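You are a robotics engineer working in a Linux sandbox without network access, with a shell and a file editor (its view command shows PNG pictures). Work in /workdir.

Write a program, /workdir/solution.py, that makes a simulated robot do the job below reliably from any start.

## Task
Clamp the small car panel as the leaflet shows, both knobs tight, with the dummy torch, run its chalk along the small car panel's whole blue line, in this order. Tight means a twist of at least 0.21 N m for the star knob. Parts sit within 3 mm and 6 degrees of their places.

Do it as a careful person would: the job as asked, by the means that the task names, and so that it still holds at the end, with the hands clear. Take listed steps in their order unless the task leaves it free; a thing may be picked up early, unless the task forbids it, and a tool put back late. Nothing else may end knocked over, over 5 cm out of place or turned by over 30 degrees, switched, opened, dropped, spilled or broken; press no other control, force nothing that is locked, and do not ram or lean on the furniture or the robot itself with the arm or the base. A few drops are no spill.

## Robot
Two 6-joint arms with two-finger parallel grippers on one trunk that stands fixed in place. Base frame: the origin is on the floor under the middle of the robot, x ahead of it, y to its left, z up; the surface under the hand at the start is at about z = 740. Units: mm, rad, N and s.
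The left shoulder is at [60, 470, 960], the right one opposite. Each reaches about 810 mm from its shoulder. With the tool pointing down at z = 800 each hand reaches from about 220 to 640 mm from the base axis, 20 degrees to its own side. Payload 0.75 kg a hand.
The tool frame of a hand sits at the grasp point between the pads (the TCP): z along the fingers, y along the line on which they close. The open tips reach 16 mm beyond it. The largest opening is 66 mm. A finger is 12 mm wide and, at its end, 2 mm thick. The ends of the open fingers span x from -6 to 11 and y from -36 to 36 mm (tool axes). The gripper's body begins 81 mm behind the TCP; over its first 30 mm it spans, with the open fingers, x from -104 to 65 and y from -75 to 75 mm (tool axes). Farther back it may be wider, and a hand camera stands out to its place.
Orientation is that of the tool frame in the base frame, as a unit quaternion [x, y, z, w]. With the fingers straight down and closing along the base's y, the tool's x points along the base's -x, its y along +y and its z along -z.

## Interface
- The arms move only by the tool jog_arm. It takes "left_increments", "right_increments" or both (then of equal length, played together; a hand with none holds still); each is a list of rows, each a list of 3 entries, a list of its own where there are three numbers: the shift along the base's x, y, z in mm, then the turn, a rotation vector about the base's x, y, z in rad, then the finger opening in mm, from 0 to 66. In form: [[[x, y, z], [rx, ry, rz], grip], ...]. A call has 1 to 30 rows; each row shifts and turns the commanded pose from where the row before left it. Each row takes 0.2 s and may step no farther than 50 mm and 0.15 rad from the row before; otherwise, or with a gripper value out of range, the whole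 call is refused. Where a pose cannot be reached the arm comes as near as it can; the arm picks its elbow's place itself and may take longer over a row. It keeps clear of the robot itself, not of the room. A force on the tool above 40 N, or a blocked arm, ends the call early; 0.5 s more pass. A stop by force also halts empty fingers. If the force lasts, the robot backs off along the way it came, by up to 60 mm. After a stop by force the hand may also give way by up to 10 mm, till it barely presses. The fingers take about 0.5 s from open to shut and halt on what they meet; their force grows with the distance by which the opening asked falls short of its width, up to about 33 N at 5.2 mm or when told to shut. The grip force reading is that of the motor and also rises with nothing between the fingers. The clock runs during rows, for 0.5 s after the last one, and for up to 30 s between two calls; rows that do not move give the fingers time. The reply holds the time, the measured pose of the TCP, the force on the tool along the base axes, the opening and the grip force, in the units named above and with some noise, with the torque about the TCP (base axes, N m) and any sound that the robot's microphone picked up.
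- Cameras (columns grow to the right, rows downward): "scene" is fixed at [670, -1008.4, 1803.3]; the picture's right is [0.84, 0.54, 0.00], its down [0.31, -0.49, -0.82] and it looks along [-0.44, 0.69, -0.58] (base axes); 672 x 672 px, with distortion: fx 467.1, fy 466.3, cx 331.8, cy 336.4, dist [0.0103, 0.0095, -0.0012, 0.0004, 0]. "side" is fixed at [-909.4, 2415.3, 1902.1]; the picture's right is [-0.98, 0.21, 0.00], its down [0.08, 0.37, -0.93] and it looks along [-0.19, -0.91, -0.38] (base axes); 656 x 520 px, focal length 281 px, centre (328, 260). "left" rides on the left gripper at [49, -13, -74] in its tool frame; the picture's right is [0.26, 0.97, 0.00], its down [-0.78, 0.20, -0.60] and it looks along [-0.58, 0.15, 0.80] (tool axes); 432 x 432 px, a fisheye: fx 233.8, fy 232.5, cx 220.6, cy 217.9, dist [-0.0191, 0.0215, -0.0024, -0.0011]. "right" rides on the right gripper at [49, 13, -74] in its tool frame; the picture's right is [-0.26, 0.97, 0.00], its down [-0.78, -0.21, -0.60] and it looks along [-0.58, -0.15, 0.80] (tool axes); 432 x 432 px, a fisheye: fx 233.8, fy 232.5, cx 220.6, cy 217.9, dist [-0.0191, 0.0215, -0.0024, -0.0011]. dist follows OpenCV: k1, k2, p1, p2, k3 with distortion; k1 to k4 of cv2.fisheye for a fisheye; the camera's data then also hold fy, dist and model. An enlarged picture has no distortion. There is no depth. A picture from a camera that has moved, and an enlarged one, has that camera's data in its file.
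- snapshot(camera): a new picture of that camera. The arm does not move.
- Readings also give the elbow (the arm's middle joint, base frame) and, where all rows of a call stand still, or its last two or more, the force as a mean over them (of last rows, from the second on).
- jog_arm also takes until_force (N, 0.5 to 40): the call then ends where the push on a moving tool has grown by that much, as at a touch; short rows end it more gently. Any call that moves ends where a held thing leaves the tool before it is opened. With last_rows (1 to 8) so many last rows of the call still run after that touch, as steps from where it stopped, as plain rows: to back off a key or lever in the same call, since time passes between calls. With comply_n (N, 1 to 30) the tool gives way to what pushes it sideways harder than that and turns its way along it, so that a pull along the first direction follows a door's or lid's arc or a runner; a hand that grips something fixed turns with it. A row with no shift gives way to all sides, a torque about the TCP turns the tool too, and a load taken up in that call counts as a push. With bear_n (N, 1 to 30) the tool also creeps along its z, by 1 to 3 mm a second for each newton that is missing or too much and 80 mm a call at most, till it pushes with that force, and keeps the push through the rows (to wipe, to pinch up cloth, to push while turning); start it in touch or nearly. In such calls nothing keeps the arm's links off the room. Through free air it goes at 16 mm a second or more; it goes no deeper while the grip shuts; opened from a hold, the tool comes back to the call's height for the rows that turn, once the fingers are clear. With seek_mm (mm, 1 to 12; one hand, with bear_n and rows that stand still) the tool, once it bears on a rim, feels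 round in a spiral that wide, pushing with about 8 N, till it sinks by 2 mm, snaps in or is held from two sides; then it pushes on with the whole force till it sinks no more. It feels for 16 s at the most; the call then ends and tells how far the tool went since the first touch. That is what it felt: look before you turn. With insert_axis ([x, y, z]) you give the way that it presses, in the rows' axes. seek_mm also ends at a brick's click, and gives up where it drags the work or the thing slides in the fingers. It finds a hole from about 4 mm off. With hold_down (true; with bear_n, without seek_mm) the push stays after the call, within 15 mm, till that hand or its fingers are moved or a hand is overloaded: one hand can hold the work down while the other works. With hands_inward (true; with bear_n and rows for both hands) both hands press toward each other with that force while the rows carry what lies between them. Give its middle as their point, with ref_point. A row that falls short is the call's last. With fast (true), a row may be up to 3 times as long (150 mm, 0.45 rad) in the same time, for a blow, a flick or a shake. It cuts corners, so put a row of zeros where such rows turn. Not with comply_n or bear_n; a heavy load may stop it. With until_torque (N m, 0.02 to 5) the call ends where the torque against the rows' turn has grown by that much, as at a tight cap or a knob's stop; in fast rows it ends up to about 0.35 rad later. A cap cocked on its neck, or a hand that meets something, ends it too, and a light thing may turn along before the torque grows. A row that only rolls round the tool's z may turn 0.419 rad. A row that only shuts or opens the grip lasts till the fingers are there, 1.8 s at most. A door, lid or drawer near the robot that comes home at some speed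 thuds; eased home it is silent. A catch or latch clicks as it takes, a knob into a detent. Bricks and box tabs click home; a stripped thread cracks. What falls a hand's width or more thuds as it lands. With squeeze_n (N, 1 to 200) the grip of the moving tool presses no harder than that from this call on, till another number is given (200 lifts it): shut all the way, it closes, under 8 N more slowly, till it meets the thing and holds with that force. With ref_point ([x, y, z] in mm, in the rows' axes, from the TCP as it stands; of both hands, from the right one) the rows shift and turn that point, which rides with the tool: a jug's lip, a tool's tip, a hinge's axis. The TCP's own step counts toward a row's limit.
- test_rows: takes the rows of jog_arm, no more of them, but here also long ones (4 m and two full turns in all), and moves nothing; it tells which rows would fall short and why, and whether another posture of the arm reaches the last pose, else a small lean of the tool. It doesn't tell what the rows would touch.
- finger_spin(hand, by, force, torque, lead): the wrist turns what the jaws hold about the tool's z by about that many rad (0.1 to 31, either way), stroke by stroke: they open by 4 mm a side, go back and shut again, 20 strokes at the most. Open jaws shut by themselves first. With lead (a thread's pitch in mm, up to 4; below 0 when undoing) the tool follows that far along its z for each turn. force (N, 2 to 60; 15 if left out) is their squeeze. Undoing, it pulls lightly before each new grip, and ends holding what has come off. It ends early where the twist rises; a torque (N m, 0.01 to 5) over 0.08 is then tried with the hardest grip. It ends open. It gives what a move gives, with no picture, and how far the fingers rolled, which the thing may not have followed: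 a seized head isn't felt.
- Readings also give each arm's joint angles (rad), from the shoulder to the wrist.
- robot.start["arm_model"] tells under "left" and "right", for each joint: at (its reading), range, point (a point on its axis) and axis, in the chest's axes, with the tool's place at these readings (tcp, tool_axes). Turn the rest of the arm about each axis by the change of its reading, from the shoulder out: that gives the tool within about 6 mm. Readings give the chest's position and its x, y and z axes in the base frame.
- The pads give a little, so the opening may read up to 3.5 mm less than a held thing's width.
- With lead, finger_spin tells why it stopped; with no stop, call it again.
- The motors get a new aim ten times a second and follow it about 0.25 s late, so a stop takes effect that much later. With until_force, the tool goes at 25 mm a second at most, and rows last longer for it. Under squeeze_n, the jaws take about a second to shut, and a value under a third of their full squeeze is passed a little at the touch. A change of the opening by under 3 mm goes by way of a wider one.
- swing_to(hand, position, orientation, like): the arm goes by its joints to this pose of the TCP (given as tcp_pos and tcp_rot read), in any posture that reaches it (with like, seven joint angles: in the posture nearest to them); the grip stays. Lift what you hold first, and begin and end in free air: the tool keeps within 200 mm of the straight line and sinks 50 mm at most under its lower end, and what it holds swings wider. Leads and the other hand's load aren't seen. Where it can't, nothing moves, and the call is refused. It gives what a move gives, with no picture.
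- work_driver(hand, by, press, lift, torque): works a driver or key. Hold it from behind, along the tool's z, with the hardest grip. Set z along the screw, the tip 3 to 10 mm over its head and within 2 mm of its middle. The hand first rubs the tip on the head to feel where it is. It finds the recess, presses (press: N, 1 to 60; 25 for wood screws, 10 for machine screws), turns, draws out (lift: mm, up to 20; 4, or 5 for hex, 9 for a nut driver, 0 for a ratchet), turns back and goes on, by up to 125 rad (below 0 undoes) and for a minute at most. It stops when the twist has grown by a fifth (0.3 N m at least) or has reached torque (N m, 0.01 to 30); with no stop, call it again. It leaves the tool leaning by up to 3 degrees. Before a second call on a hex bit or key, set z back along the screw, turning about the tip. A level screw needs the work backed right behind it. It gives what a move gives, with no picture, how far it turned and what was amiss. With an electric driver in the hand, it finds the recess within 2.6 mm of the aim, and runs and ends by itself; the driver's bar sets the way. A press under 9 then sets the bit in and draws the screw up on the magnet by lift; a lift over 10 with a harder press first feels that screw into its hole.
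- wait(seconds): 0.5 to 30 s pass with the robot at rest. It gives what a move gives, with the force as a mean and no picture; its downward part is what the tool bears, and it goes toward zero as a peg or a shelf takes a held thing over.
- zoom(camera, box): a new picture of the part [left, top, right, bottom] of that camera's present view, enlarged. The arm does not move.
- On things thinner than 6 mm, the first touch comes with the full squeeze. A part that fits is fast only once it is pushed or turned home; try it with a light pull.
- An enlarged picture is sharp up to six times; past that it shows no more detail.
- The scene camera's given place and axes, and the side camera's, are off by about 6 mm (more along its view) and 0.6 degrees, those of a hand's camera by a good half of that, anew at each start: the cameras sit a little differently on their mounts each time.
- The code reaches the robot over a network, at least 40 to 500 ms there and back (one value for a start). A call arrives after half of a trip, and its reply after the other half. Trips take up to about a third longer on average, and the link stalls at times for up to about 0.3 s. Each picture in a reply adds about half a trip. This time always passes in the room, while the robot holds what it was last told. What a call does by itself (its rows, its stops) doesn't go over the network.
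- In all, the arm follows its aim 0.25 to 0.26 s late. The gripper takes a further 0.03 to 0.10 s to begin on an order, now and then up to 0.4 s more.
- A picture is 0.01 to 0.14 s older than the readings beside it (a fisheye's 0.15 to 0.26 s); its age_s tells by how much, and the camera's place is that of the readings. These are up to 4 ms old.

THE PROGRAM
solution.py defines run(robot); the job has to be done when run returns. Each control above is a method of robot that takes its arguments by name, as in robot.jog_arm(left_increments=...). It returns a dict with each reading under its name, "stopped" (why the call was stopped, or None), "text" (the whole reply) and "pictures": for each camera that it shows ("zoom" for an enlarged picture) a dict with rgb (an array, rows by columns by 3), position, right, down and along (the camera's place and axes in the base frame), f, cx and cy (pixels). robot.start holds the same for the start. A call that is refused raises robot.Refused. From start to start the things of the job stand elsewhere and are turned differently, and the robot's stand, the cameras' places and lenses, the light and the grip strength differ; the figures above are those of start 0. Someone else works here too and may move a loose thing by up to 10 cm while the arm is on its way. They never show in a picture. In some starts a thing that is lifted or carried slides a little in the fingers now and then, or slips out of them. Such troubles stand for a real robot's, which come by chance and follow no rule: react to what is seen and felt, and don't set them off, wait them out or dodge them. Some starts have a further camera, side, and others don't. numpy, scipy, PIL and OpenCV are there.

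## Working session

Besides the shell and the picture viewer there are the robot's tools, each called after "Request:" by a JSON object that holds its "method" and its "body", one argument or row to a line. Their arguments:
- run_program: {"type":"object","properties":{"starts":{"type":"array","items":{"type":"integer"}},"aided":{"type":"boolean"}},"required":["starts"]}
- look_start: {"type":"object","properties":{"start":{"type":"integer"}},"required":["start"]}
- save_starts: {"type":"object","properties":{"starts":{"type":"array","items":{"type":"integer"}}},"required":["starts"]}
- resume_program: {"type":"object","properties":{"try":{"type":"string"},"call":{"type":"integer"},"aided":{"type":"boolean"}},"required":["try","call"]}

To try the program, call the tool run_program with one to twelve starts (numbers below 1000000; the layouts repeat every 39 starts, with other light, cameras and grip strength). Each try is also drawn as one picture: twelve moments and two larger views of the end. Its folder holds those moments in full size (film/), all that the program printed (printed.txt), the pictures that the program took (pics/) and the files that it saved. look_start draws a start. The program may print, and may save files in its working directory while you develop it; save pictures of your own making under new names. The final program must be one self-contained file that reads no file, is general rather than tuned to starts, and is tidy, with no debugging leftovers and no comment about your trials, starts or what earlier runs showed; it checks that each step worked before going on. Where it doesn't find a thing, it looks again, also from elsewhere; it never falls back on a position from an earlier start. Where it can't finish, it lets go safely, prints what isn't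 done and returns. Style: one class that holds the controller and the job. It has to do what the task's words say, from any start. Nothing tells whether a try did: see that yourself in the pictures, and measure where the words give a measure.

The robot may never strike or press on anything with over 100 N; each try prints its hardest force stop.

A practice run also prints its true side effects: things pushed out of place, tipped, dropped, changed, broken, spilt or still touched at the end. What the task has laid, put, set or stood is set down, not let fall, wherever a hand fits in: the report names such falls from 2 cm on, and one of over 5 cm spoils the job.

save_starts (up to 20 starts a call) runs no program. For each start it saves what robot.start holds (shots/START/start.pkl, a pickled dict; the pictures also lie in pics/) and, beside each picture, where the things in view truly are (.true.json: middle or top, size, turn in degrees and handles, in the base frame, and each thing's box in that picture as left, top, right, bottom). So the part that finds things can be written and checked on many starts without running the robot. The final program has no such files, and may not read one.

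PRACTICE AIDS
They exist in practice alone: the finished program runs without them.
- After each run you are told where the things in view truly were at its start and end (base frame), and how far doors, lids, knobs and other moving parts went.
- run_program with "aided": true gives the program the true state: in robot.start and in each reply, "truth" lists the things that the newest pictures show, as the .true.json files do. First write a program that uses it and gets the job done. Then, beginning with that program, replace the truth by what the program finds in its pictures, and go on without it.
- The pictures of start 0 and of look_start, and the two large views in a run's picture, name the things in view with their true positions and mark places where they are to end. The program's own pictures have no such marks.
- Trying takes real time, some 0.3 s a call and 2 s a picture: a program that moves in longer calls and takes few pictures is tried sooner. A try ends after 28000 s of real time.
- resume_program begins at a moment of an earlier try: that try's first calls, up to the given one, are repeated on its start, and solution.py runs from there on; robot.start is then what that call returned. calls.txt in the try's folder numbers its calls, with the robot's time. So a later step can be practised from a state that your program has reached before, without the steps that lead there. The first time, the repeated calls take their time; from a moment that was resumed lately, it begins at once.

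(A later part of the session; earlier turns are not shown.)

```bash
cd /workdir && cat src/5_motion.py src/6_calib.py
```

```text
class Job:
    """Drives the robot through the job. A step that cannot be done raises RuntimeError."""

    def __init__(self, robot):
        self.robot = robot
        self.readings = dict(robot.start)
        self.arms = [self.new_arm('left', 1), self.new_arm('right', -1)]
        self.table = 740.0
        self.jig = self.room = self.clue = None
        self.doubt = np.diag(np.r_[FLAWS, FLAWS, 20, 20, 2, 0.06] ** 2)
        self.things, self.failures = [], []

    def new_arm(self, name, side):
        start = self.robot.start
        camera = start['pictures'][name]
        mount = shift(*camera['position'])
        mount[:3, :3] = Rotation.from_matrix(np.column_stack([camera[k] for k in ('right', 'down', 'along')])).as_matrix()
        arm = Bag(name=name, side=side, shoulder=np.add(start['chest position'], start['arm_model'][name]['point'][1]),
                  flaws=np.zeros(8), sense=np.zeros(6), bias=np.zeros(3), grip=OPEN, held=None, in_hand=None,
                  taken=None, parked=False, jolted=False)
        arm.command = self.read_tool(arm)
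        arm.mount = inv(arm.command) @ mount
        return arm

    # ------------------------------------------------------------ readings

    def reading(self, arm, name):
        return np.array(self.readings[f'{arm.name}_{name}'])

    def read_tool(self, arm):
        pose = shift(*self.reading(arm, 'tcp_pos'))
        pose[:3, :3] = Rotation.from_quat(self.reading(arm, 'tcp_rot')).as_matrix()
        return pose

    def tool(self, arm):
        return true_tool(arm, self.read_tool(arm), arm.flaws)

    def picture(self, arm, box=None):
        """A picture from a hand's camera, or an enlarged part of it."""
        if box is None:
            data = self.robot.snapshot(camera=arm.name)['pictures'][arm.name]
        else:
            data = self.robot.zoom(camera=arm.name, box=[int(value) for value in box])['pictures']['zoom']
        picture = Bag(image=cv2.GaussianBlur(np.float32(data['rgb']), (0, 0), 0.8), grain=None, hues=None, arm=arm,
                      focal=np.array([data['f'], data.get('fy', data['f'])]),
                      centre=np.array([data['cx'], data['cy']]) - 0.5,
                      fisheye=[*data['dist'][::-1], 1] if data.get('model') == 'fisheye' else None,
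                      read=self.read_tool(arm), opening=float(self.reading(arm, 'width')))
        if box is None:
            arm.sample = picture
        return self.register(picture)

    @staticmethod
    def register(picture):
        """Work out where a picture was taken from, by what is known of its arm."""
        tool = true_tool(picture.arm, picture.read, picture.arm.flaws)
        picture.pose = tool @ picture.arm.mount
        picture.screens = [(finger_shape(picture.opening), tool)]
        return picture

    def close_up(self, wide, point, radius):
        """An enlarged picture of what lies within a radius of a point."""
        size = np.array(wide.image.shape[1::-1])
        half = np.clip(radius * wide.focal[0] / norm(point - wide.pose[:3, 3]), 36, 120)
        middle = np.clip(project(wide, point), half, size - half)
        return self.picture(wide.arm, [*(middle - half), *(middle + half)])

    # ------------------------------------------------------------ moving

    def send(self, arm, commands, rests=0, **options):
        """Jog through commanded poses. Gives the reason if the robot stopped early."""
        rows, last = [], arm.command
        for command in commands:
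            step = gap(last, command)
            count = int(max(norm(step[:3]) / 48, norm(step[3:]) / 0.145)) + 1
            rows += [step / count] * count
            last = command
        rows += [np.zeros(6)] * rests
        for first in range(0, len(rows), 30):
            batch = np.round(rows[first:first + 30], 6)
            options[f'{arm.name}_increments'] = [[row[:3], row[3:], float(arm.grip)] for row in batch.tolist()]
            self.readings.update(self.robot.jog_arm(**options))
            if self.readings['stopped']:
                joints = inverse(arm, self.read_tool(arm))
                arm.command, arm.jolted = forward(arm, joints + lead(joints, SAGGED, 0)), True
                break
            for row in batch:
                arm.command = nudged(arm.command, row)
        self.mind_load(arm)
        return self.readings['stopped']

    @staticmethod
    def load(arm):
        return 0 if arm.held is None else HOLDS[arm.held.kind].weight

    def follow(self, arm, route, pace=35.0, rests=0, **options):
        """Go through joint readings, at so many mm a row, aiming ahead by what the joints will trail."""
        here = inverse(arm, self.read_tool(arm))
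        commands = []
        for goal in route:
            change = goal - here
            marks = forward(arm, np.linspace(here, goal, 4))
            steps = np.array([gap(a, b) for a, b in zip(marks, marks[1:])])
            count = int(max(norm(steps[:, :3], axis=1).sum(), 280 * norm(steps[:, 3:], axis=1).sum()) / pace) + 1
            for joints in np.linspace(here, goal, count + 1)[1:]:
                arm.sense = np.clip(arm.sense + change / count / 0.003, -1, 1)
                commands.append(forward(arm, joints + lead(joints, arm.sense, self.load(arm))))
            here = goal
        return self.send(arm, commands, rests, **options)

    def pause(self):
        self.readings.update(self.robot.wait(seconds=0.5))

    def set_grip(self, arm, opening):
        arm.grip = opening
        self.send(arm, [], rests=2)

    def rest_pose(self, arm):
        return facing(arm, arm.shoulder + [230, 0, 70], 0)

    def swing(self, arm, pose):
        """Go to a pose by the robot's own planner, after which the commanded pose is known exactly."""
        self.readings.update(self.robot.swing_to(hand=arm.name, position=pose[:3, 3].tolist(),
                                                 orientation=Rotation.from_matrix(pose[:3, :3]).as_quat().tolist()))
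        arm.jolted = bool(self.readings['stopped'])
        arm.command = self.read_tool(arm) if arm.jolted else pose

    # ------------------------------------------------------------ calibration

    @staticmethod
    def find_mount(arm, pictures):
        """Find where a camera sits on its hand from where the fingertips show."""
        nominal = arm.mount
        doubt = spread(3, 0.005, nominal)
        hand = np.eye(4)
        for blurs, trust in (((6, 4, 2.5, 1.5), 0.2), ((2, 1, 0.5, 0.2), 1)):
            stiffness, pull = inv(doubt), np.zeros(6)
            for picture in pictures:
                view = Bag(**{**vars(picture), 'pose': nominal, 'screens': []})
                result = fit([view], finger_shape(picture.opening), np.eye(4), doubt, blurs, start=hand)
                weight = trust * result.score ** 8
                stiffness += weight * (inv(result.doubt) - inv(doubt))
                pull += weight * inv(result.doubt) @ untwist(result.pose)
            hand = twist(np.linalg.solve(stiffness, pull))
        arm.mount = inv(hand) @ nominal

    def sight_jig(self, picture, jig):
        """Fit the jig in a picture, allowing for what is still unknown about the arm and about its place."""
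        arm = self.register(picture).arm
        tool = picture.pose @ inv(arm.mount)
        first = 0 if arm is self.arms[0] else 8
        effect = np.zeros((6, 20))
        effect[[0, 1, 2, 5], range(16, 20)] = 1
        for column, other in enumerate(true_tool(arm, picture.read, arm.flaws + 1e-5 * np.eye(8))):
            effect[:, first + column] = untwist(inv(jig) @ tool @ inv(other) @ jig) / 1e-5
        doubt = effect @ self.doubt @ effect.T + spread(1, 0.005, inv(jig) @ tool)
        blur = np.clip(2 * np.sqrt(doubt[0, 0] + doubt[1, 1]), 4, 16)
        result = fit([picture], SHAPES['jig'], jig, doubt, np.geomspace(blur, 0.8, 8))
        result.effect, result.prior, result.guess = effect, doubt, jig
        return result

    def learn(self, sight):
        """Improve both arms' flaws and the jig's pose by one sight of the jig (a Kalman update)."""
        gain = self.doubt @ sight.effect.T @ inv(sight.prior)
        change = gain @ untwist(inv(sight.guess) @ sight.pose)
        self.doubt = self.doubt - gain @ (sight.prior - sight.doubt) @ gain.T
        for arm, part in zip(self.arms, change[:16].reshape(2, 8)):
            arm.flaws = arm.flaws + part
        self.jig = sight.guess @ shift(*change[16:19]) @ turn(Z, change[19])

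    def view_of(self, picture, kind, pose):
        """How much of a thing's edges a picture shows, in pixels."""
        return 3 * visible(picture, SHAPES[kind], pose).weight.sum()

    def find_jig(self, pictures):
        """Look for a grey plate of the jig's size, and take it if the jig's edges are there."""
        grey = [np.float32(norm(tint(picture.image)[..., :2], axis=2) < 0.16) for picture in pictures]
        mask = overlay(pictures, grey, self.table + PLATE)[..., 0]
        sights = []
        for place in rectangles(mask, 300, 210, 30, 2):
            place = shift(z=self.table) @ place
            for picture in sorted(pictures, key=lambda picture: -self.view_of(picture, 'jig', place))[:2]:
                sights += [self.sight_jig(picture, place @ turn(Z, yaw)) for yaw in (0, np.pi)]
        self.trace('jig', [round(s.score, 2) for s in sights])  #DBG
        best = max(sights, key=lambda sight: sight.score, default=None)
        if best is None or best.score < 0.55:
            return False
        self.learn(best)
        return True

    def calibrate(self, picture):
        if self.view_of(self.register(picture), 'jig', self.jig) > 350:
            sight = self.sight_jig(picture, self.jig)
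            miss = untwist(inv(self.jig) @ sight.pose)
            self.trace('calib', picture.arm.name, round(sight.score, 2), int(sight.found), round(miss @ inv(sight.prior) @ miss, 1), miss * [1, 1, 1, 1e3, 1e3, 1e3])  #DBG
            if sight.score > 0.55 and miss @ inv(sight.prior) @ miss < 30:
                self.learn(sight)

    def learn_colours(self, arm, pictures):
        plate, bench = [], []
        for picture in pictures:
            tints, free = tint(picture.image)[..., :2], open_view(picture) > 0
            plate.append(tints[free & (silhouette(picture, SHAPES['jig'], self.jig) > 0)])
            bench.append(tints[free])
        arm.cast = np.median(np.vstack(plate), 0)
        yellowness = np.vstack(bench)[:, 1] - arm.cast[1]
        arm.warmth = np.median(yellowness[yellowness > 0.14])

    def trace(self, *words):  #DBG
        print(*words)  #DBG
```

```bash
cd /workdir && cat src/7_find.py src/8_plan.py
```

```text
    # ------------------------------------------------------------ finding things

    def solids(self, *ignored):
        """The (shape, pose) pairs of the jig and of the known things that no hand holds."""
        skip = [*ignored, *(arm.held for arm in self.arms)]
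        return [(SHAPES['jig'], self.jig)] + [(SHAPES[thing.kind], self.pose_of(thing)) for thing in self.things
                                              if not any(thing is other for other in skip)]

    def pose_of(self, thing):
        return thing.pose if thing.seat is None else self.jig @ thing.seat

    def screens(self, picture, point, *ignored):
        """The solids that may stand between a camera and what lies round a point."""
        line = np.linspace(point, picture.pose[:3, 3], 12)
        return [(form, pose) for form, pose in self.solids(*ignored)
                if norm(line - apply(pose, form.middle), axis=1).min() < form.radius + 90]

    @staticmethod
    def spot(picture, thing, reach, sway, screens):
        """Fit a loose thing that rests within a reach (mm) and a sway (rad) of its pose."""
        form, way = SHAPES[thing.kind], PARTS[thing.kind].stances[thing.stance]
        guess = settled(thing)
        step = max(2 * norm(guess[:3, 3] - picture.pose[:3, 3]) / picture.focal[0], reach / 8)
        x, y, yaw = grid(*(np.linspace(-half, half, 2 * int(half / pitch) + 1) * (half >= pitch) for half, pitch in
                           ((reach, step), (reach, step), (min(sway, way.period / 2), 1.5 * step / form.radius))))
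        moves = inv(way.rest) @ shift(x, y) @ turn(Z, yaw) @ way.rest
        guess = guess @ moves[rate(picture, form, guess, moves, screens).argmax()]
        doubt = spread([3, 3, 1.5], [0.5 / form.radius, 0.5 / form.radius, 0.1 if way.period else 0.001], inv(way.rest))
        return fit([picture], form, guess, doubt, np.geomspace(max(step, 1.5), 0.35, 5), screens)

    def examine(self, pictures, kind, number, place):
        """Fit a part in a stance at a proposed place, in the pictures that show it best, and judge its merit."""
        form, way = SHAPES[kind], PARTS[kind].stances[number]
        middle = apply(place @ way.rest, form.middle)
        views = []
        for picture in pictures:
            screens = self.screens(picture, middle)
            ray = picture.pose[:3, 3] - middle
            size = visible(picture, form, place @ way.rest, screens).weight.sum()
            if size > 10:
                views.append((size * ray[2] / norm(ray) ** 2, picture, screens))
        views = sorted(views, key=lambda view: -view[0])[:3]
        best = Bag(merit=0)
        for yaw in (0, np.pi)[:1 + (way.period > np.pi)] if views else ():
            thing = Bag(kind=kind, stance=number, pose=place @ turn(Z, yaw) @ way.rest, seat=None, tight=False)
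            merits = []
            for _, picture, screens in views:
                sight = self.spot(picture, thing, *((7, 0) if merits else (14, 9 / form.radius)), screens)
                if not merits:
                    thing.pose = sight.pose
                share = contrast(picture, kind, sight.pose, screens) / (0.08 if kind == 'torch' else 0.5)
                merits.append(sight.score * np.clip(share, 0, 1))
            thing.merit = np.average(merits, weights=[view[0] for view in views])
            best = max(best, thing, key=lambda one: one.merit)
        return best

    def search(self, pictures, kind):
        """The parts of a kind that the pictures show and that are not known yet, the likeliest first."""
        layers = [coloured(picture, PARTS[kind].colour) for picture in pictures]
        allowed = self.bench & ~self.built_up & ~self.footprints(self.solids()[1:], 2)
        found = []
        for number, way in enumerate(PARTS[kind].stances):
            mask = overlay(pictures, layers, self.table + 3 + way.height)[..., 0]
            for place in rectangles(mask, *way.size, 10, 4 if max(way.size) > 50 else 8, allowed):
                place = shift(z=self.ground[cell_of(place[:2, 3])]) @ place
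                found.append(self.examine(pictures, kind, number, place))
        kept = []
        self.cands = found  #DBG
        self.trace('search', kind, *[(c.pose[:2, 3].round().tolist(), c.stance, round(float(c.merit), 2)) for c in found if c.merit > .4])  #DBG
        known = [thing for thing in self.things if thing.kind == kind]
        for thing in sorted(found, key=lambda thing: -thing.merit):
            if thing.merit > 0.5 and all(norm(self.middle(thing) - self.middle(other)) > 20 for other in known + kept):
                kept.append(thing)
        return kept

    def middle(self, thing):
        return apply(self.pose_of(thing), SHAPES[thing.kind].middle)

    @staticmethod
    def footprints(solids, margin):
        mask = np.zeros(MAP_X.shape, np.uint8)
        for form, pose in solids:
            rows, columns = cell_of(apply(pose, form.corners))
            cv2.fillConvexPoly(mask, cv2.convexHull(np.c_[columns, rows]), 1)
        return grown(mask, margin)

    def map_ground(self, pictures):
        """Map the bench, the trays on it, and the cells where either shows bare."""
        wood, blue = (overlay(pictures, [coloured(picture, name) for picture in pictures], self.table + z)[..., 0]
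                      for name, z in (('wood', 0), ('blue', 7)))
        self.bare = wood + blue > 0.3
        self.bench = np.maximum.accumulate(np.maximum.accumulate(hull_of(wood > 0.6)[::-1], 0), 1)[::-1]
        self.built_up = np.zeros(MAP_X.shape, bool)
        self.trays = np.zeros(MAP_X.shape, bool)
        count, labels, stats, _ = cv2.connectedComponentsWithStats(np.uint8((blue > 0.4) & self.bench))
        for label in range(1, count):
            if stats[label, cv2.CC_STAT_AREA] * CELL ** 2 > 15000:
                self.trays |= hull_of(labels == label)
        self.ground = self.table + 5.0 * self.trays + PLATE * self.footprints(self.solids()[:1], 0)

    def map_heights(self):
        """How high the bench may be built up at each cell: tray rims, and clutter as steep as it is wide."""
        rims = self.trays & (depth(self.trays) < 9)
        clutter = grown(self.bench, -30) & ~self.bare & ~self.trays & ~self.footprints(self.solids(), 7)
        self.built_up = grown(grown(grown(grown(clutter, -2), 12), -40), 30)
        self.heights = (self.ground + 5.0 * rims + np.clip(2 * (depth(clutter) - CELL), 0, 25)
                        + np.minimum(4 * depth(self.built_up), 250))
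        self.room = np.dstack([depth(self.heights < self.table + step) for step in TERRACES])

    def missing(self, kind):
        return PARTS[kind].count - sum(thing.kind == kind for thing in self.things)

    def mounted(self, kind):
        return [thing for thing in self.things if thing.kind == kind and thing.seat is not None]

    def take_stock(self, pictures):
        """Find the parts that are missing, as far as the pictures show them."""
        for kind in PARTS:
            if self.missing(kind):
                found = self.search(pictures, kind)[:self.missing(kind)]
                self.things += found
                if found and kind == 'torch' and not found[0].stance:
                    foot = found[0].pose[:2, 3]
                    self.things = [thing for thing in self.things if thing.kind != 'holder']
                    self.things.append(Bag(kind='holder', pose=shift(*foot, self.ground[cell_of(foot)]), seat=None))
                self.map_heights()

    # ------------------------------------------------------------ planning

    @staticmethod
    def hand(arm):
        """Balls that cover a hand and what it holds."""
        if arm.held is None:
            return hand_balls(arm.grip)
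        form = SHAPES[arm.held.kind]
        points = apply(arm.in_hand, np.vstack([form.edges[::10, 0], form.corners[::3]]))
        return np.vstack([hand_balls(HOLDS[arm.held.kind].width), np.c_[points, np.zeros(len(points))]])

    def gaps(self, arm, tools, balls, floor, ignored=None):
        """For tool poses, the least gap between the arm and each known solid, and what rises above a floor."""
        points = np.concatenate([apply(tools, balls[:, :3]), forearm_points(arm, tools)], -2)
        radii = np.r_[balls[:, 3], 45, 45, 45]
        gaps = [(distance_to(form, pose, points) - radii).min(-1) for form, pose in self.solids(ignored)]
        levels = self.table + TERRACES
        terrace = np.hypot(self.room[cell_of(points)], np.maximum(points[..., 2:] - levels, 0)) - radii[:, None]
        terrace = np.where(levels > np.reshape(floor, (-1, 1)) + 2.5, terrace.min(-2), 99)
        return np.array(gaps + [terrace.min(-1)])

    def effort(self, arm, thing, poses, holds, rise, tip=0.0):
        """The cost of holding a thing at each pose in each way, tipped so far if need be, and of rising from there."""
        tools = poses[..., None, :, :] @ holds
        floor = np.broadcast_to(self.ground[cell_of(poses[..., :2, 3])][..., None], tools.shape[:-2])
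        balls = hand_balls(gape(thing.kind))
        cost = np.where(tools[..., Z, Z] < -0.42, (tools[..., Z, X] + 0.3) ** 2 + 4 * tools[..., Z, Y] ** 2, np.inf)
        for tool in self.failures:
            cost += 3.0 * (norm((tools - tool) * [1, 1, 1, 0.02], axis=(-1, -2)) < 0.6)
        fine = np.isfinite(cost)
        if tip:
            eased = tipped(arm, tools[fine], PINCH[:3, 3], most=tip)
            cost[fine] += 2 * (lean(inv(tools[fine]) @ eased) / tip) ** 2
            tools[fine] = eased
        cost[fine] += (strain(arm, tools[fine]) + strain(arm, shift(z=rise) @ tools[fine])) / 2
        fine = np.isfinite(cost)
        lowest = (apply(tools[fine], balls[:, :3])[..., Z] - balls[:, 3]).min(-1) - floor[fine]
        gaps = np.min([self.gaps(arm, shift(z=z) @ tools[fine], balls, floor[fine], thing) for z in (0, 20)], 0)
        cost[fine] += np.where(gaps < -5, np.inf, (np.maximum(5 - gaps, 0) / 3) ** 2).sum(0)
        cost[fine] += np.where(lowest < -1.5, np.inf, 2 * np.maximum(1 - lowest, 0))
        return cost

    def plan(self, thing, targets, slanting):
        """Choose the arm, the hold and the goal for a thing: a target, or a free place from which one can be reached."""
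        ways, extra = grips(thing.kind, slanting)
        holds, ways = ways[0], spins(thing.kind)[:, None, None] @ ways
        takes = np.array([self.effort(arm, thing, settled(thing), ways.reshape(-1, 4, 4), 30) for arm in self.arms])
        takes = (takes.reshape(2, -1, *extra.shape) + extra).reshape(2, -1, len(holds))
        seat = SEATS[thing.kind]
        gives = 2 * np.array([self.effort(arm, thing, targets, holds, seat.entry + 12, seat.tip) for arm in self.arms])
        totals, goals = takes.min(1)[:, None] + gives, targets
        for number in {thing.stance, PARTS[thing.kind].stances[thing.stance].better}:
            if totals.min() <= takes.min() + gives.min() + RELAY_COST:
                break
            stops = self.free_places(thing, number)
            rests = np.full((2, *stops.shape[:2], len(holds)), np.inf)
            for side, arm in enumerate(self.arms):
                some = np.union1d(np.argsort(takes[side].min(0))[:30], np.argsort(gives[side].min(0) + extra[0])[:30])
                rests[side][..., some] = self.effort(arm, thing, stops, holds[some], 30)
            onward = (rests.min(2) + gives.min(1)[:, None] + extra[0]).min((0, 2))
            relayed = takes.min(1)[:, None, None] + rests + onward[:, None, None] + RELAY_COST
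            totals = np.concatenate([totals, relayed.reshape(2, -1, len(holds))], 1)
            goals = np.concatenate([goals, stops.reshape(-1, 4, 4)])
        side, goal, hold = np.unravel_index(totals.argmin(), totals.shape)
        spin, way = np.unravel_index(takes[side, :, hold].argmin(), ways.shape[:2])
        return Bag(cost=totals.min(), thing=thing, arm=self.arms[side], take=ways[spin, way, hold], hold=ways[spin, 0, hold],
                   goal=goals[goal] @ holds[hold] @ inv(ways[spin, 0, hold]), direct=goal < len(targets))

    def free_places(self, thing, number):
        """Flat, clear places between the arms for a thing in a stance; for each, the poses that hold alike."""
        way = PARTS[thing.kind].stances[number]
        studs = [(Bag(corners=corners), self.jig) for corners in SHAPES['jig'].hulls[1:]]
        steps = cv2.morphologyEx(self.heights, cv2.MORPH_GRADIENT, np.ones((3, 3))) > 0
        space = depth(grown(self.bench, -25) & ~steps & ~self.built_up
                      & ~self.footprints(self.solids(thing)[1:] + studs, 4))
        turns = spins(thing.kind)[::12 if abs(way.rest[Z, Z]) < 0.9 else HOLDS[thing.kind].spins // 13 + 1]
        x, y, yaw = grid(np.arange(280, 600, 14), np.arange(-400, 400, 14), around(18)[:max(18 // len(turns), 1)])
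        places = shift(x, y, self.ground[cell_of(np.c_[x, y])]) @ turn(Z, yaw)
        half = np.abs(apply(way.rest, SHAPES[thing.kind].corners)).max(0)
        area = np.column_stack(grid(*(np.linspace(-side, side, int(side / 7) + 2) for side in half[:2]), [0]))
        margin = space[cell_of(apply(places, area))].min(1)
        order = [index for index in np.argsort(-margin) if margin[index] > 10]
        zones = np.c_[x // 70, y // 70, yaw][order]
        return places[order][np.unique(zones, axis=0, return_index=True)[1], None] @ way.rest @ turns

    def route(self, arm, goal):
        """Joint readings that lead to a pose, as low as may be, over whatever stands between."""
        if self.room is None:
            return [motor_joints(arm, goal)]
        start = self.tool(arm)
        balls = self.hand(arm)
        options = []
        for inward, height in zip(*grid((0, 100, 200), np.arange(30, 330, 25))):
            corners = [shift(z=max(self.table + height - pose[Z, 3], least)) @ pose
                       for pose, least in ((start, 0), (goal, 12))]
            corners = [within_reach(arm, pose, max(min(norm(wrist(arm, pose)), REACH + 3) - inward, 260)) for pose in corners]
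            joints = inverse(arm, np.array([start, *corners, goal]))
            marks = np.concatenate([forward(arm, np.linspace(a, b, count))
                                    for a, b, count in zip(joints, joints[1:], (10, 50, 10))])
            gaps = self.gaps(arm, marks, balls, self.table - 5).min(0)
            travelled = np.r_[0, norm(np.diff(apply(marks, balls[:, :3])[..., :2], axis=0), axis=2).max(1).cumsum()]
            wanted = np.minimum(gaps[0] - 2 + 0.2 * travelled, gaps[-1] - 2 + 0.2 * (travelled[-1] - travelled))
            lack = max((np.minimum(wanted, 25) - gaps).max(), 0)
            options.append((lack + 0.02 * (height + inward), [*corners, goal]))
            if lack == 0:
                break
        best = min(options, key=lambda option: option[0])
        self.trace('route', round(best[0], 1), len(options), *[p[:3, 3].round() for p in best[1]])  #DBG
        return [motor_joints(arm, pose) for pose in best[1]]
```

```bash
cd /workdir && cat src/90_hands.py
```

```text
    # ------------------------------------------------------------ going about

    def travel(self, arm, goal, rests=2):
        """Take a hand to a pose, with the other arm out of its way."""
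        for other in self.arms:
            if other.jolted or other is not arm and not other.parked:
                self.park(other)
        arm.parked, arm.bias = False, np.zeros(3)
        for _ in range(2):
            stopped = self.follow(arm, self.route(arm, goal), 35 if arm.held is None else 25, rests)
            if not stopped:
                return
        raise RuntimeError(f'the {arm.name} arm was stopped on its way: {stopped}')

    def park(self, arm):
        self.follow(arm, self.route(arm, self.rest_pose(arm)))
        self.swing(arm, self.rest_pose(arm))
        arm.parked = True

    def look_at(self, arm, point, height, tilt, side=0.0, roll=0.0):
        """A picture of a point on the bench, taken with the hand at a height over it."""
        for tilt in np.arange(tilt, 1.1, 0.05):
            pose = facing(arm, [*point[:2], self.table], tilt, side, roll)
            pose = pose @ shift(z=height / pose[2, 2])
            if norm(wrist(arm, pose)) < 585:
                break
        arm.grip = OPEN
        self.travel(arm, within_reach(arm, pose))
        return self.picture(arm)

    def sweep(self, arm, roll=0.0):
        return [self.look_at(arm, [x, y * arm.side], 225, tilt, roll=roll) for x, y, tilt in
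                ((340, 480, 0), (580, 500, 0.3), (580, 240, 0.3), (500, 30, 0.35), (340, 0, 0.2), (340, 240, 0.1))]

    def survey(self):
        """Look over the bench, learn how the arms and their cameras truly stand, and find the parts."""
        pictures = []
        for arm in self.arms:
            self.swing(arm, self.rest_pose(arm))
            arm.parked = True
        for arm in self.arms:
            views, tips = self.sweep(arm), []
            for opening in (24, 45, OPEN):
                self.set_grip(arm, opening)
                tips.append(self.picture(arm, [*(views[0].centre - [95, 107]), *(views[0].centre + [95, 83])]))
            self.find_mount(arm, views + tips)
            rolls = [1.2, -1.2]
            while self.jig is None and not self.find_jig([self.register(view) for view in views]):
                if not rolls:
                    raise RuntimeError('the trim jig is nowhere to be seen')
                views += self.sweep(arm, rolls.pop())
            for view in sorted(views, key=lambda view: -self.view_of(view, 'jig', self.jig)):
                self.calibrate(view)
            for angles in ((0.45, -0.3, -2.2), (0.6, 0.35, -1.1), (0.45, 0, 0), (0.6, -0.35, 1.1), (0.45, 0.3, 2.2)):
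                views.append(self.look_at(arm, self.jig[:3, 3], 205, *angles))
                self.calibrate(views[-1])
            self.learn_colours(arm, [self.register(view) for view in views[-5:]])
            pictures += views
        self.map_ground([self.register(picture) for picture in pictures])
        self.take_stock(pictures)

    # ------------------------------------------------------------ fine moves

    def pressure(self, arm):
        """The upward force on a hand, and how far the hand stands above its commanded place."""
        return np.array([self.reading(arm, 'ft_force')[Z], self.read_tool(arm)[Z, 3] - arm.command[Z, 3]])

    def hover(self, arm, pose, point, tolerance):
        """Go to a pose nearby till a point of the hand is in line.

        Each correction backs the motors off and comes in again, so that friction holds the joints as on the way down.
        """
        aim = within_reach(arm, tipped(arm, pose, point))
        if norm(gap(self.tool(arm), aim) * [1, 1, 1, 200, 200, 200]) > 8:
            self.follow(arm, [motor_joints(arm, shift(z=3) @ aim)], 15)
        sense = np.sign(motor_joints(arm, shift(z=-14) @ aim) - motor_joints(arm, aim))
        sense[0] = 1
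        for count in range(7):
            joints = motor_joints(arm, tipped(arm, shift(*arm.bias) @ aim, point, REACH + 2))
            self.send(arm, [forward(arm, joints + lead(joints, share * sense, self.load(arm)))
                            for share in (-1.6, -1.6, -0.1, 0.87)])
            arm.sense = sense
            miss = apply(pose, point) - apply(self.tool(arm), point)
            self.trace('  hover', miss @ self.bearings(arm), arm.bias @ self.bearings(arm), gap(self.tool(arm), pose)[3:] * 57)  #DBG
            if norm(miss * [1, 1, 0.15]) < tolerance + 0.06 * count:
                return
            arm.bias = np.clip(arm.bias + miss * max(0.9 - 0.3 * count, 0.4), -9, 9)

    def bearings(self, arm):  #DBG
        return turn(Z, inverse(arm, self.tool(arm))[0])[:3, :3]  #DBG

    def rise(self, arm, height, pace=8.0):
        self.follow(arm, [motor_joints(arm, within_reach(arm, shift(z=z) @ self.tool(arm), REACH + 6))
                          for z in np.linspace(0, height, int(height / pace) + 2)[1:]], rests=2)

    def lower(self, arm, point, height, step=4.0, guided=0.0):
        """Bring a point of the hand straight down to a height, or till something holds it up.

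        Over the last, guided, millimetres a wiggle is tried against friction.
        """
        axes = turn(Z, inverse(arm, self.tool(arm))[0])
        free, stuck = [self.pressure(arm)], np.inf
        start = apply(self.tool(arm), point)  #DBG
        for _ in range(40):
            rest = apply(self.tool(arm), point)[Z] - height
            force, lag = self.pressure(arm) - np.median(free, 0)
            self.trace('  lower', (np.r_[start[:2], height] - apply(self.tool(arm), point)) @ self.bearings(arm), np.r_[force, lag], self.reading(arm, 'ft_force') @ self.bearings(arm))  #DBG
            path = [[0, 0, -min(step, rest)]]
            if force > 3 and lag > 1.5 or lag > 7:
                if not 7 < rest < min(guided, stuck - 1.5):
                    return
                stuck, path = rest, apply(axes, WIGGLE)
            elif force < 1.5 and lag < 2.5:
                free.append(self.pressure(arm))
            if rest < 0.7 or self.send(arm, shift(*np.transpose(path)) @ arm.command):
                return

    # ------------------------------------------------------------ taking things

    def forget(self, thing):
        self.things = [other for other in self.things if other is not thing]

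    def mind_load(self, arm):
        """Raise LookupError if the held thing has left the fingers."""
        if arm.held is not None and self.reading(arm, 'width') < 0.55 * HOLDS[arm.held.kind].width:
            thing, arm.held = arm.held, None
            self.forget(thing)
            self.clue = arm, apply(self.tool(arm), PINCH[:3, 3])
            raise LookupError(f'the {thing.kind} left the fingers')

    def recover(self, kind):
        """Look for what is missing: first round the last clue, then all over the bench."""
        pictures = []
        for angles in ((0.1, 0, 0), (0.3, 0.3, 1.3), (0.3, -0.3, -1.3)) if self.clue else ():
            if self.missing(kind):
                pictures.append(self.look_at(*self.clue, 190, *angles))
                self.take_stock(pictures)
        self.clue = None
        for roll, arm in ((roll, arm) for roll in (0.9, -0.9) for arm in sorted(self.arms, key=lambda arm: arm.parked)):
            if self.missing(kind):
                self.take_stock(self.sweep(arm, roll))

    def loose(self, kind):
        """The parts of a kind that are not mounted yet."""
        self.recover(kind)
        things = [thing for thing in self.things if thing.kind == kind and thing.seat is None]
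        if not things:
            raise RuntimeError(f'a {kind} is nowhere to be seen')
        return things

    def locate(self, arm, thing, reach):
        """Look at a loose thing from close by and correct its pose. Raises LookupError if it is not there."""
        form, way = SHAPES[thing.kind], PARTS[thing.kind].stances[thing.stance]
        self.pause()
        picture = self.picture(arm)
        screens = self.screens(picture, self.middle(thing), thing)
        sight = self.spot(picture, thing, reach, 0.4 * reach / form.radius, screens)
        self.show('locate', [picture], form, sight, screens)  #DBG
        if form.radius < 50:
            zoom = self.close_up(picture, apply(sight.pose, form.middle), form.radius + 8)
            doubt = spread([2, 2, 0.3], [0.03, 0.03, 0.05 if way.period else 0.001], inv(way.rest))
            sight = fit([picture, zoom], form, sight.pose, doubt, (1.5, 1, 0.6, 0.35), screens)
            self.show('locate', [zoom], form, sight, screens)  #DBG
        self.trace('locate', thing.kind, round(sight.score, 2), gap(thing.pose, sight.pose) * [1, 1, 1, 57, 57, 57])  #DBG
        if sight.score < 0.45:
            self.forget(thing)
            self.clue = arm, self.middle(thing)
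            raise LookupError(f'the {thing.kind} is not where it was')
        thing.pose = sight.pose

    def pick(self, plan):
        arm, thing = plan.arm, plan.thing
        pinch = apply(plan.take, PINCH[:3, 3])
        clear = apply(thing.pose, SHAPES[thing.kind].corners)[:, Z].max() - apply(thing.pose, pinch)[Z]
        over = clear + 9 + gape(thing.kind) / 2 * abs((thing.pose @ plan.take)[Z, Y])
        arm.grip = gape(thing.kind)
        self.travel(arm, within_reach(arm, shift(z=over + 30) @ settled(thing) @ plan.take))
        self.locate(arm, thing, 12)
        for _ in range(3):
            self.hover(arm, shift(z=over) @ settled(thing) @ plan.take, PINCH[:3, 3], 1.1)
            self.locate(arm, thing, 4)
            goal = apply(thing.pose, pinch)
            if norm((goal - apply(self.tool(arm), PINCH[:3, 3]))[:2]) < 2:
                break
        self.lower(arm, PINCH[:3, 3], goal[Z], 5)
        if apply(self.tool(arm), PINCH[:3, 3])[Z] - goal[Z] > min(clear - 1, 4):
            self.failures.append(self.tool(arm))
            self.rise(arm, 30)
            raise LookupError(f'the fingers were held up beside the {thing.kind}')
        self.set_grip(arm, 0)
        offset = apply(inv(self.tool(arm) @ PINCH), goal) * [1, 0, 1]
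        arm.held, arm.in_hand = thing, shift(*offset) @ inv(plan.hold)
        arm.taken = arm.in_hand
        self.trace('gripped', self.reading(arm, 'width'), apply(inv(self.tool(arm) @ PINCH), goal))  #DBG
        self.rise(arm, 75 if thing.kind == 'torch' else 20, 6)
        self.check_hold(arm, [self.picture(arm)])

    def check_hold(self, arm, pictures):
        """See how the held thing lies in the fingers. It may have swung or slid since it was taken."""
        kind, tool = arm.held.kind, self.tool(arm)
        firmness = inv(spread([1.5, 0.6, 1.5], [0.03, 0.1, 0.03], inv(arm.taken) @ PINCH))
        for axis in HOLDS[kind].steady:
            firmness[3 + axis, 3 + axis] += 1e6
        screens = self.screens(pictures[0], apply(tool, arm.in_hand[:3, 3]))
        starts = [shift(z=slide) @ tool @ PINCH @ turn(Y, swing) @ inv(PINCH) @ arm.in_hand
                  for slide, swing in ((0, 0), (-4, 0), (3, 0), (0, -0.13), (0, 0.13))] + [tool @ arm.taken]
        sights = [fit(pictures, SHAPES[kind], tool @ arm.taken, inv(firmness), np.geomspace(2.5, 0.2, 6), screens, start)
                  for start in starts]
        sight = max(sights, key=lambda one: one.found * (1 - 0.4 / one.score))
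        self.show('held', pictures, SHAPES[kind], sight, screens)  #DBG
        self.trace('held', kind, round(sight.score, 2), untwist(inv(tool @ PINCH) @ sight.pose @ inv(arm.taken) @ PINCH) * [1, 1, 1, 57, 57, 57], 'w', self.reading(arm, 'width'), [s is sight for s in sights].index(True))  #DBG
        arm.in_hand = inv(tool) @ sight.pose

    # ------------------------------------------------------------ placing things

    def guide_screens(self, arm, tool, mouth):
        """What may hide the guide of the held part: that part, and the things that stand higher."""
        return [(SHAPES[arm.held.kind], tool @ arm.in_hand)] + [
            (form, pose) for form, pose in self.solids()[1:] if apply(pose, form.corners)[:, Z].max() > mouth[Z, 3] + 5]

    def vantage(self, arm, pose, guide, mouth):
        """A pose near a given one from which the held part's guide shows best, and steeply."""
        best = 0, pose
        for radius, angle in zip(*grid((15, 30, 50), around(12))):
            tool = shift(radius * np.cos(angle), radius * np.sin(angle)) @ pose
            if np.isinf(strain(arm, tool)) or self.gaps(arm, tool[None], self.hand(arm), self.table).min() < 8:
                continue
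            view = Bag(**{**vars(arm.sample), 'pose': tool @ arm.mount,
                          'screens': [(finger_shape(self.reading(arm, 'width')), tool)]})
            screens = self.guide_screens(arm, tool, mouth)
            shown = min(len(visible(view, guide, mouth @ shift(*miss), screens).points) for miss in circle(0, 0, 4, 3))
            ray = view.pose[:3, 3] - mouth[:3, 3]
            best = max(best, (shown * ray[Z] / norm(ray) / (150 + radius), tool), key=lambda option: option[0])
        return best[1]

    def sight_guide(self, arm, guide, mouth):
        """Where the held part's guide truly is, taking its height as known, and the line of sight per mm of height."""
        pictures = [self.picture(arm)]
        if guide.radius < 100:
            pictures.append(self.close_up(pictures[0], mouth[:3, 3], max(32, 0.8 * guide.radius)))
        self.check_hold(arm, pictures)
        screens = self.guide_screens(arm, self.tool(arm), mouth)
        moves = shift(*grid(*[np.linspace(-5, 5, 31)] * 2))
        guess = mouth @ moves[rate(pictures[-1], guide, mouth, moves, screens).argmax()]
        sight = fit(pictures[-1:], guide, guess, spread([1, 1, 0.003], [1e-4, 1e-4, 0.005]), (0.7, 0.5, 0.3), screens)
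        self.show('seat', pictures, guide, sight, screens)  #DBG
        self.trace('guide', round(sight.score, 2), int(sight.found), untwist(inv(mouth) @ sight.pose)[:3])  #DBG
        ray = pictures[0].pose[:3, 3] - mouth[:3, 3]
        return sight.pose if sight.score > 0.45 else mouth, ray / ray[Z]

    def let_go(self, arm):
        thing, arm.held = arm.held, None
        thing.pose = self.tool(arm) @ arm.in_hand
        self.set_grip(arm, gape(thing.kind))
        self.rise(arm, 45)

    def set_down(self, arm, pose):
        thing = arm.held
        self.travel(arm, shift(z=22) @ pose @ inv(arm.in_hand))
        self.check_hold(arm, [self.picture(arm)])
        self.hover(arm, shift(z=9) @ pose @ inv(arm.in_hand), arm.in_hand[:3, 3], 4)
        self.lower(arm, arm.in_hand[:3, 3], pose[Z, 3] - 4, 3)
        self.let_go(arm)

    def put_aside(self, arm):
        """Set the held thing down on the handiest free place."""
        places = self.free_places(arm.held, 0).reshape(-1, 4, 4)
        costs = self.effort(arm, arm.held, places, inv(arm.in_hand)[None], 30)
        self.set_down(arm, places[costs.argmin()] if np.isfinite(costs).any() else settled(arm.held))

    def insert(self, arm, seat):
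        """Bring the held part down on its guide and let go. Raises LookupError if it will not go home."""
        thing, fitting = arm.held, SEATS[arm.held.kind]
        hole, entry = np.array([0, fitting.hole, 0]), fitting.entry
        mouth = shift(*apply(seat, hole) + [0, 0, entry])
        above = self.jig @ shift(z=entry + 20) @ seat @ inv(arm.in_hand)
        self.travel(arm, self.vantage(arm, above, fitting.guide, self.jig @ mouth))
        seen, ray = self.sight_guide(arm, fitting.guide, self.jig @ mouth)
        home = aim = seen @ inv(mouth) @ seat
        offsets, height = [(0, 0)] * 2 + list(circle(0, 0, 1.6, 6)[[0, 2, 4, 1, 3, 5]]), entry + 6
        for _ in range(11):
            point = apply(arm.in_hand, hole)
            self.hover(arm, shift(z=height) @ aim @ inv(arm.in_hand), point, 0.7 if height > entry else 2)
            self.lower(arm, point, home[Z, 3] - 4, guided=entry - 1)
            self.check_hold(arm, [self.picture(arm)])
            miss = inv(home) @ self.tool(arm) @ arm.in_hand
            x, y, height = apply(miss, hole) - hole
            self.trace('inserted', arm.held.kind, apply(miss, hole) - hole, untwist(miss)[3:] * 57, 'entry', round(entry, 1))  #DBG
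            landed = apply(miss, SHAPES[thing.kind].corners)[:, Z].min() < 2 and height < entry - 7
            if landed or max(height, miss[Z, 3]) < fitting.slide:
                return self.let_go(arm)
            if height > entry - 5:
                home, height = shift(*ray * np.clip(height - entry, -2.5, 2.5)) @ home, entry + 5
                aim, offsets = shift(*offsets[0]) @ home, offsets[1:] + offsets[:1]
            else:
                aim, height = home @ shift(x / 2, y / 2), height + 3
        self.failures.append(home @ inv(arm.in_hand))
        self.rise(arm, entry + 20 - height, 4)
        self.put_aside(arm)
        raise LookupError(f'the {thing.kind} would not go home')

    def inspect(self, arm, thing):
        """The pose of a mounted part, seen from here or from elsewhere. Raises LookupError if it is not in its seat."""
        form, seat = PIN_HEAD if thing.kind == 'pin' else SHAPES[thing.kind], self.pose_of(thing)
        for roll in (None, 1.2, -1.2):
            picture = self.picture(arm) if roll is None else self.look_at(arm, seat[:3, 3], 130, 0.2, roll=roll)
            screens = self.screens(picture, self.middle(thing), thing)
            if form.radius < 30:
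                picture = self.close_up(picture, apply(seat, form.middle), 30)
            x, y, yaw = grid(*[np.linspace(-4, 4, 17)] * 2, around(36)[:6 if thing.kind == 'knob' else 1])
            moves = shift(x, y) @ turn(Z, yaw)
            guess = seat @ moves[rate(picture, form, seat, moves, screens).argmax()]
            sight = fit([picture], form, guess, spread([1.5, 1.5, 0.5], 0.02), (1.5, 1, 0.5, 0.3), screens)
            self.show('part', [picture], form, sight, screens)  #DBG
            self.trace('inspect', thing.kind, round(sight.score, 2), gap(seat, sight.pose) * [1, 1, 1, 57, 57, 57])  #DBG
            if sight.score > 0.48 and lean(sight.pose) < 0.06 and norm(gap(seat, sight.pose)[:3]) < 5.5:
                return sight.pose
        self.forget(thing)
        self.clue = arm, seat[:3, 3]
        raise LookupError(f'the {thing.kind} is not in its seat')

    def choose(self, things, targets):
        for slanting in (False, True):
            plan = min((self.plan(thing, targets, slanting) for thing in things), key=lambda plan: plan.cost)
            if plan.cost < 8 or not HOLDS[plan.thing.kind].slant:
                break
        if not np.isfinite(plan.cost):
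            raise RuntimeError(f'no hand can bring the {plan.thing.kind} to its place')
        self.trace('== plan', plan.thing.kind, plan.arm.name, round(plan.cost, 1), 'tilt', round(np.degrees(-np.arcsin(plan.hold[2, 0]))), (untwist(plan.take @ inv(plan.hold))[3:] * 57).round().tolist(), plan.thing.pose[:3, 3], plan.thing.stance, plan.goal[:3, 3], plan.direct)  #DBG
        return plan

    def persist(self, step, *details):
        """Do a step, beginning it anew whenever a thing is not where it should be."""
        for _ in range(8):
            try:
                return step(*details)
            except LookupError as trouble:
                print(f'{trouble}; trying again')
        raise RuntimeError('a step went wrong again and again')

    def mount(self, kind):
        """Put one part of a kind in a free seat on the jig."""
        fitting = SEATS[kind]
        seats = [shift(*np.multiply(fitting.place, [side, 1, 1])) for side in (1, -1)[:PARTS[kind].count]]
        taken = [thing.seat[X, 3] for thing in self.mounted(kind)]
        seats = np.concatenate([seat @ spins(kind) for seat in seats if all(abs(seat[X, 3] - x) > 50 for x in taken)])
        for _ in range(5):
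            plan = self.choose(self.loose(kind), self.jig @ seats)
            self.pick(plan)
            if plan.direct:
                seat = upright(inv(self.jig) @ plan.goal)
                self.insert(plan.arm, seat)
                plan.thing.seat = seat
                self.inspect(plan.arm, plan.thing)
                return plan.thing
            self.set_down(plan.arm, plan.goal)
        raise RuntimeError(f'no hand can bring the {kind} to its place')

    def show(self, *data):  #DBG
        pass  #DBG
```

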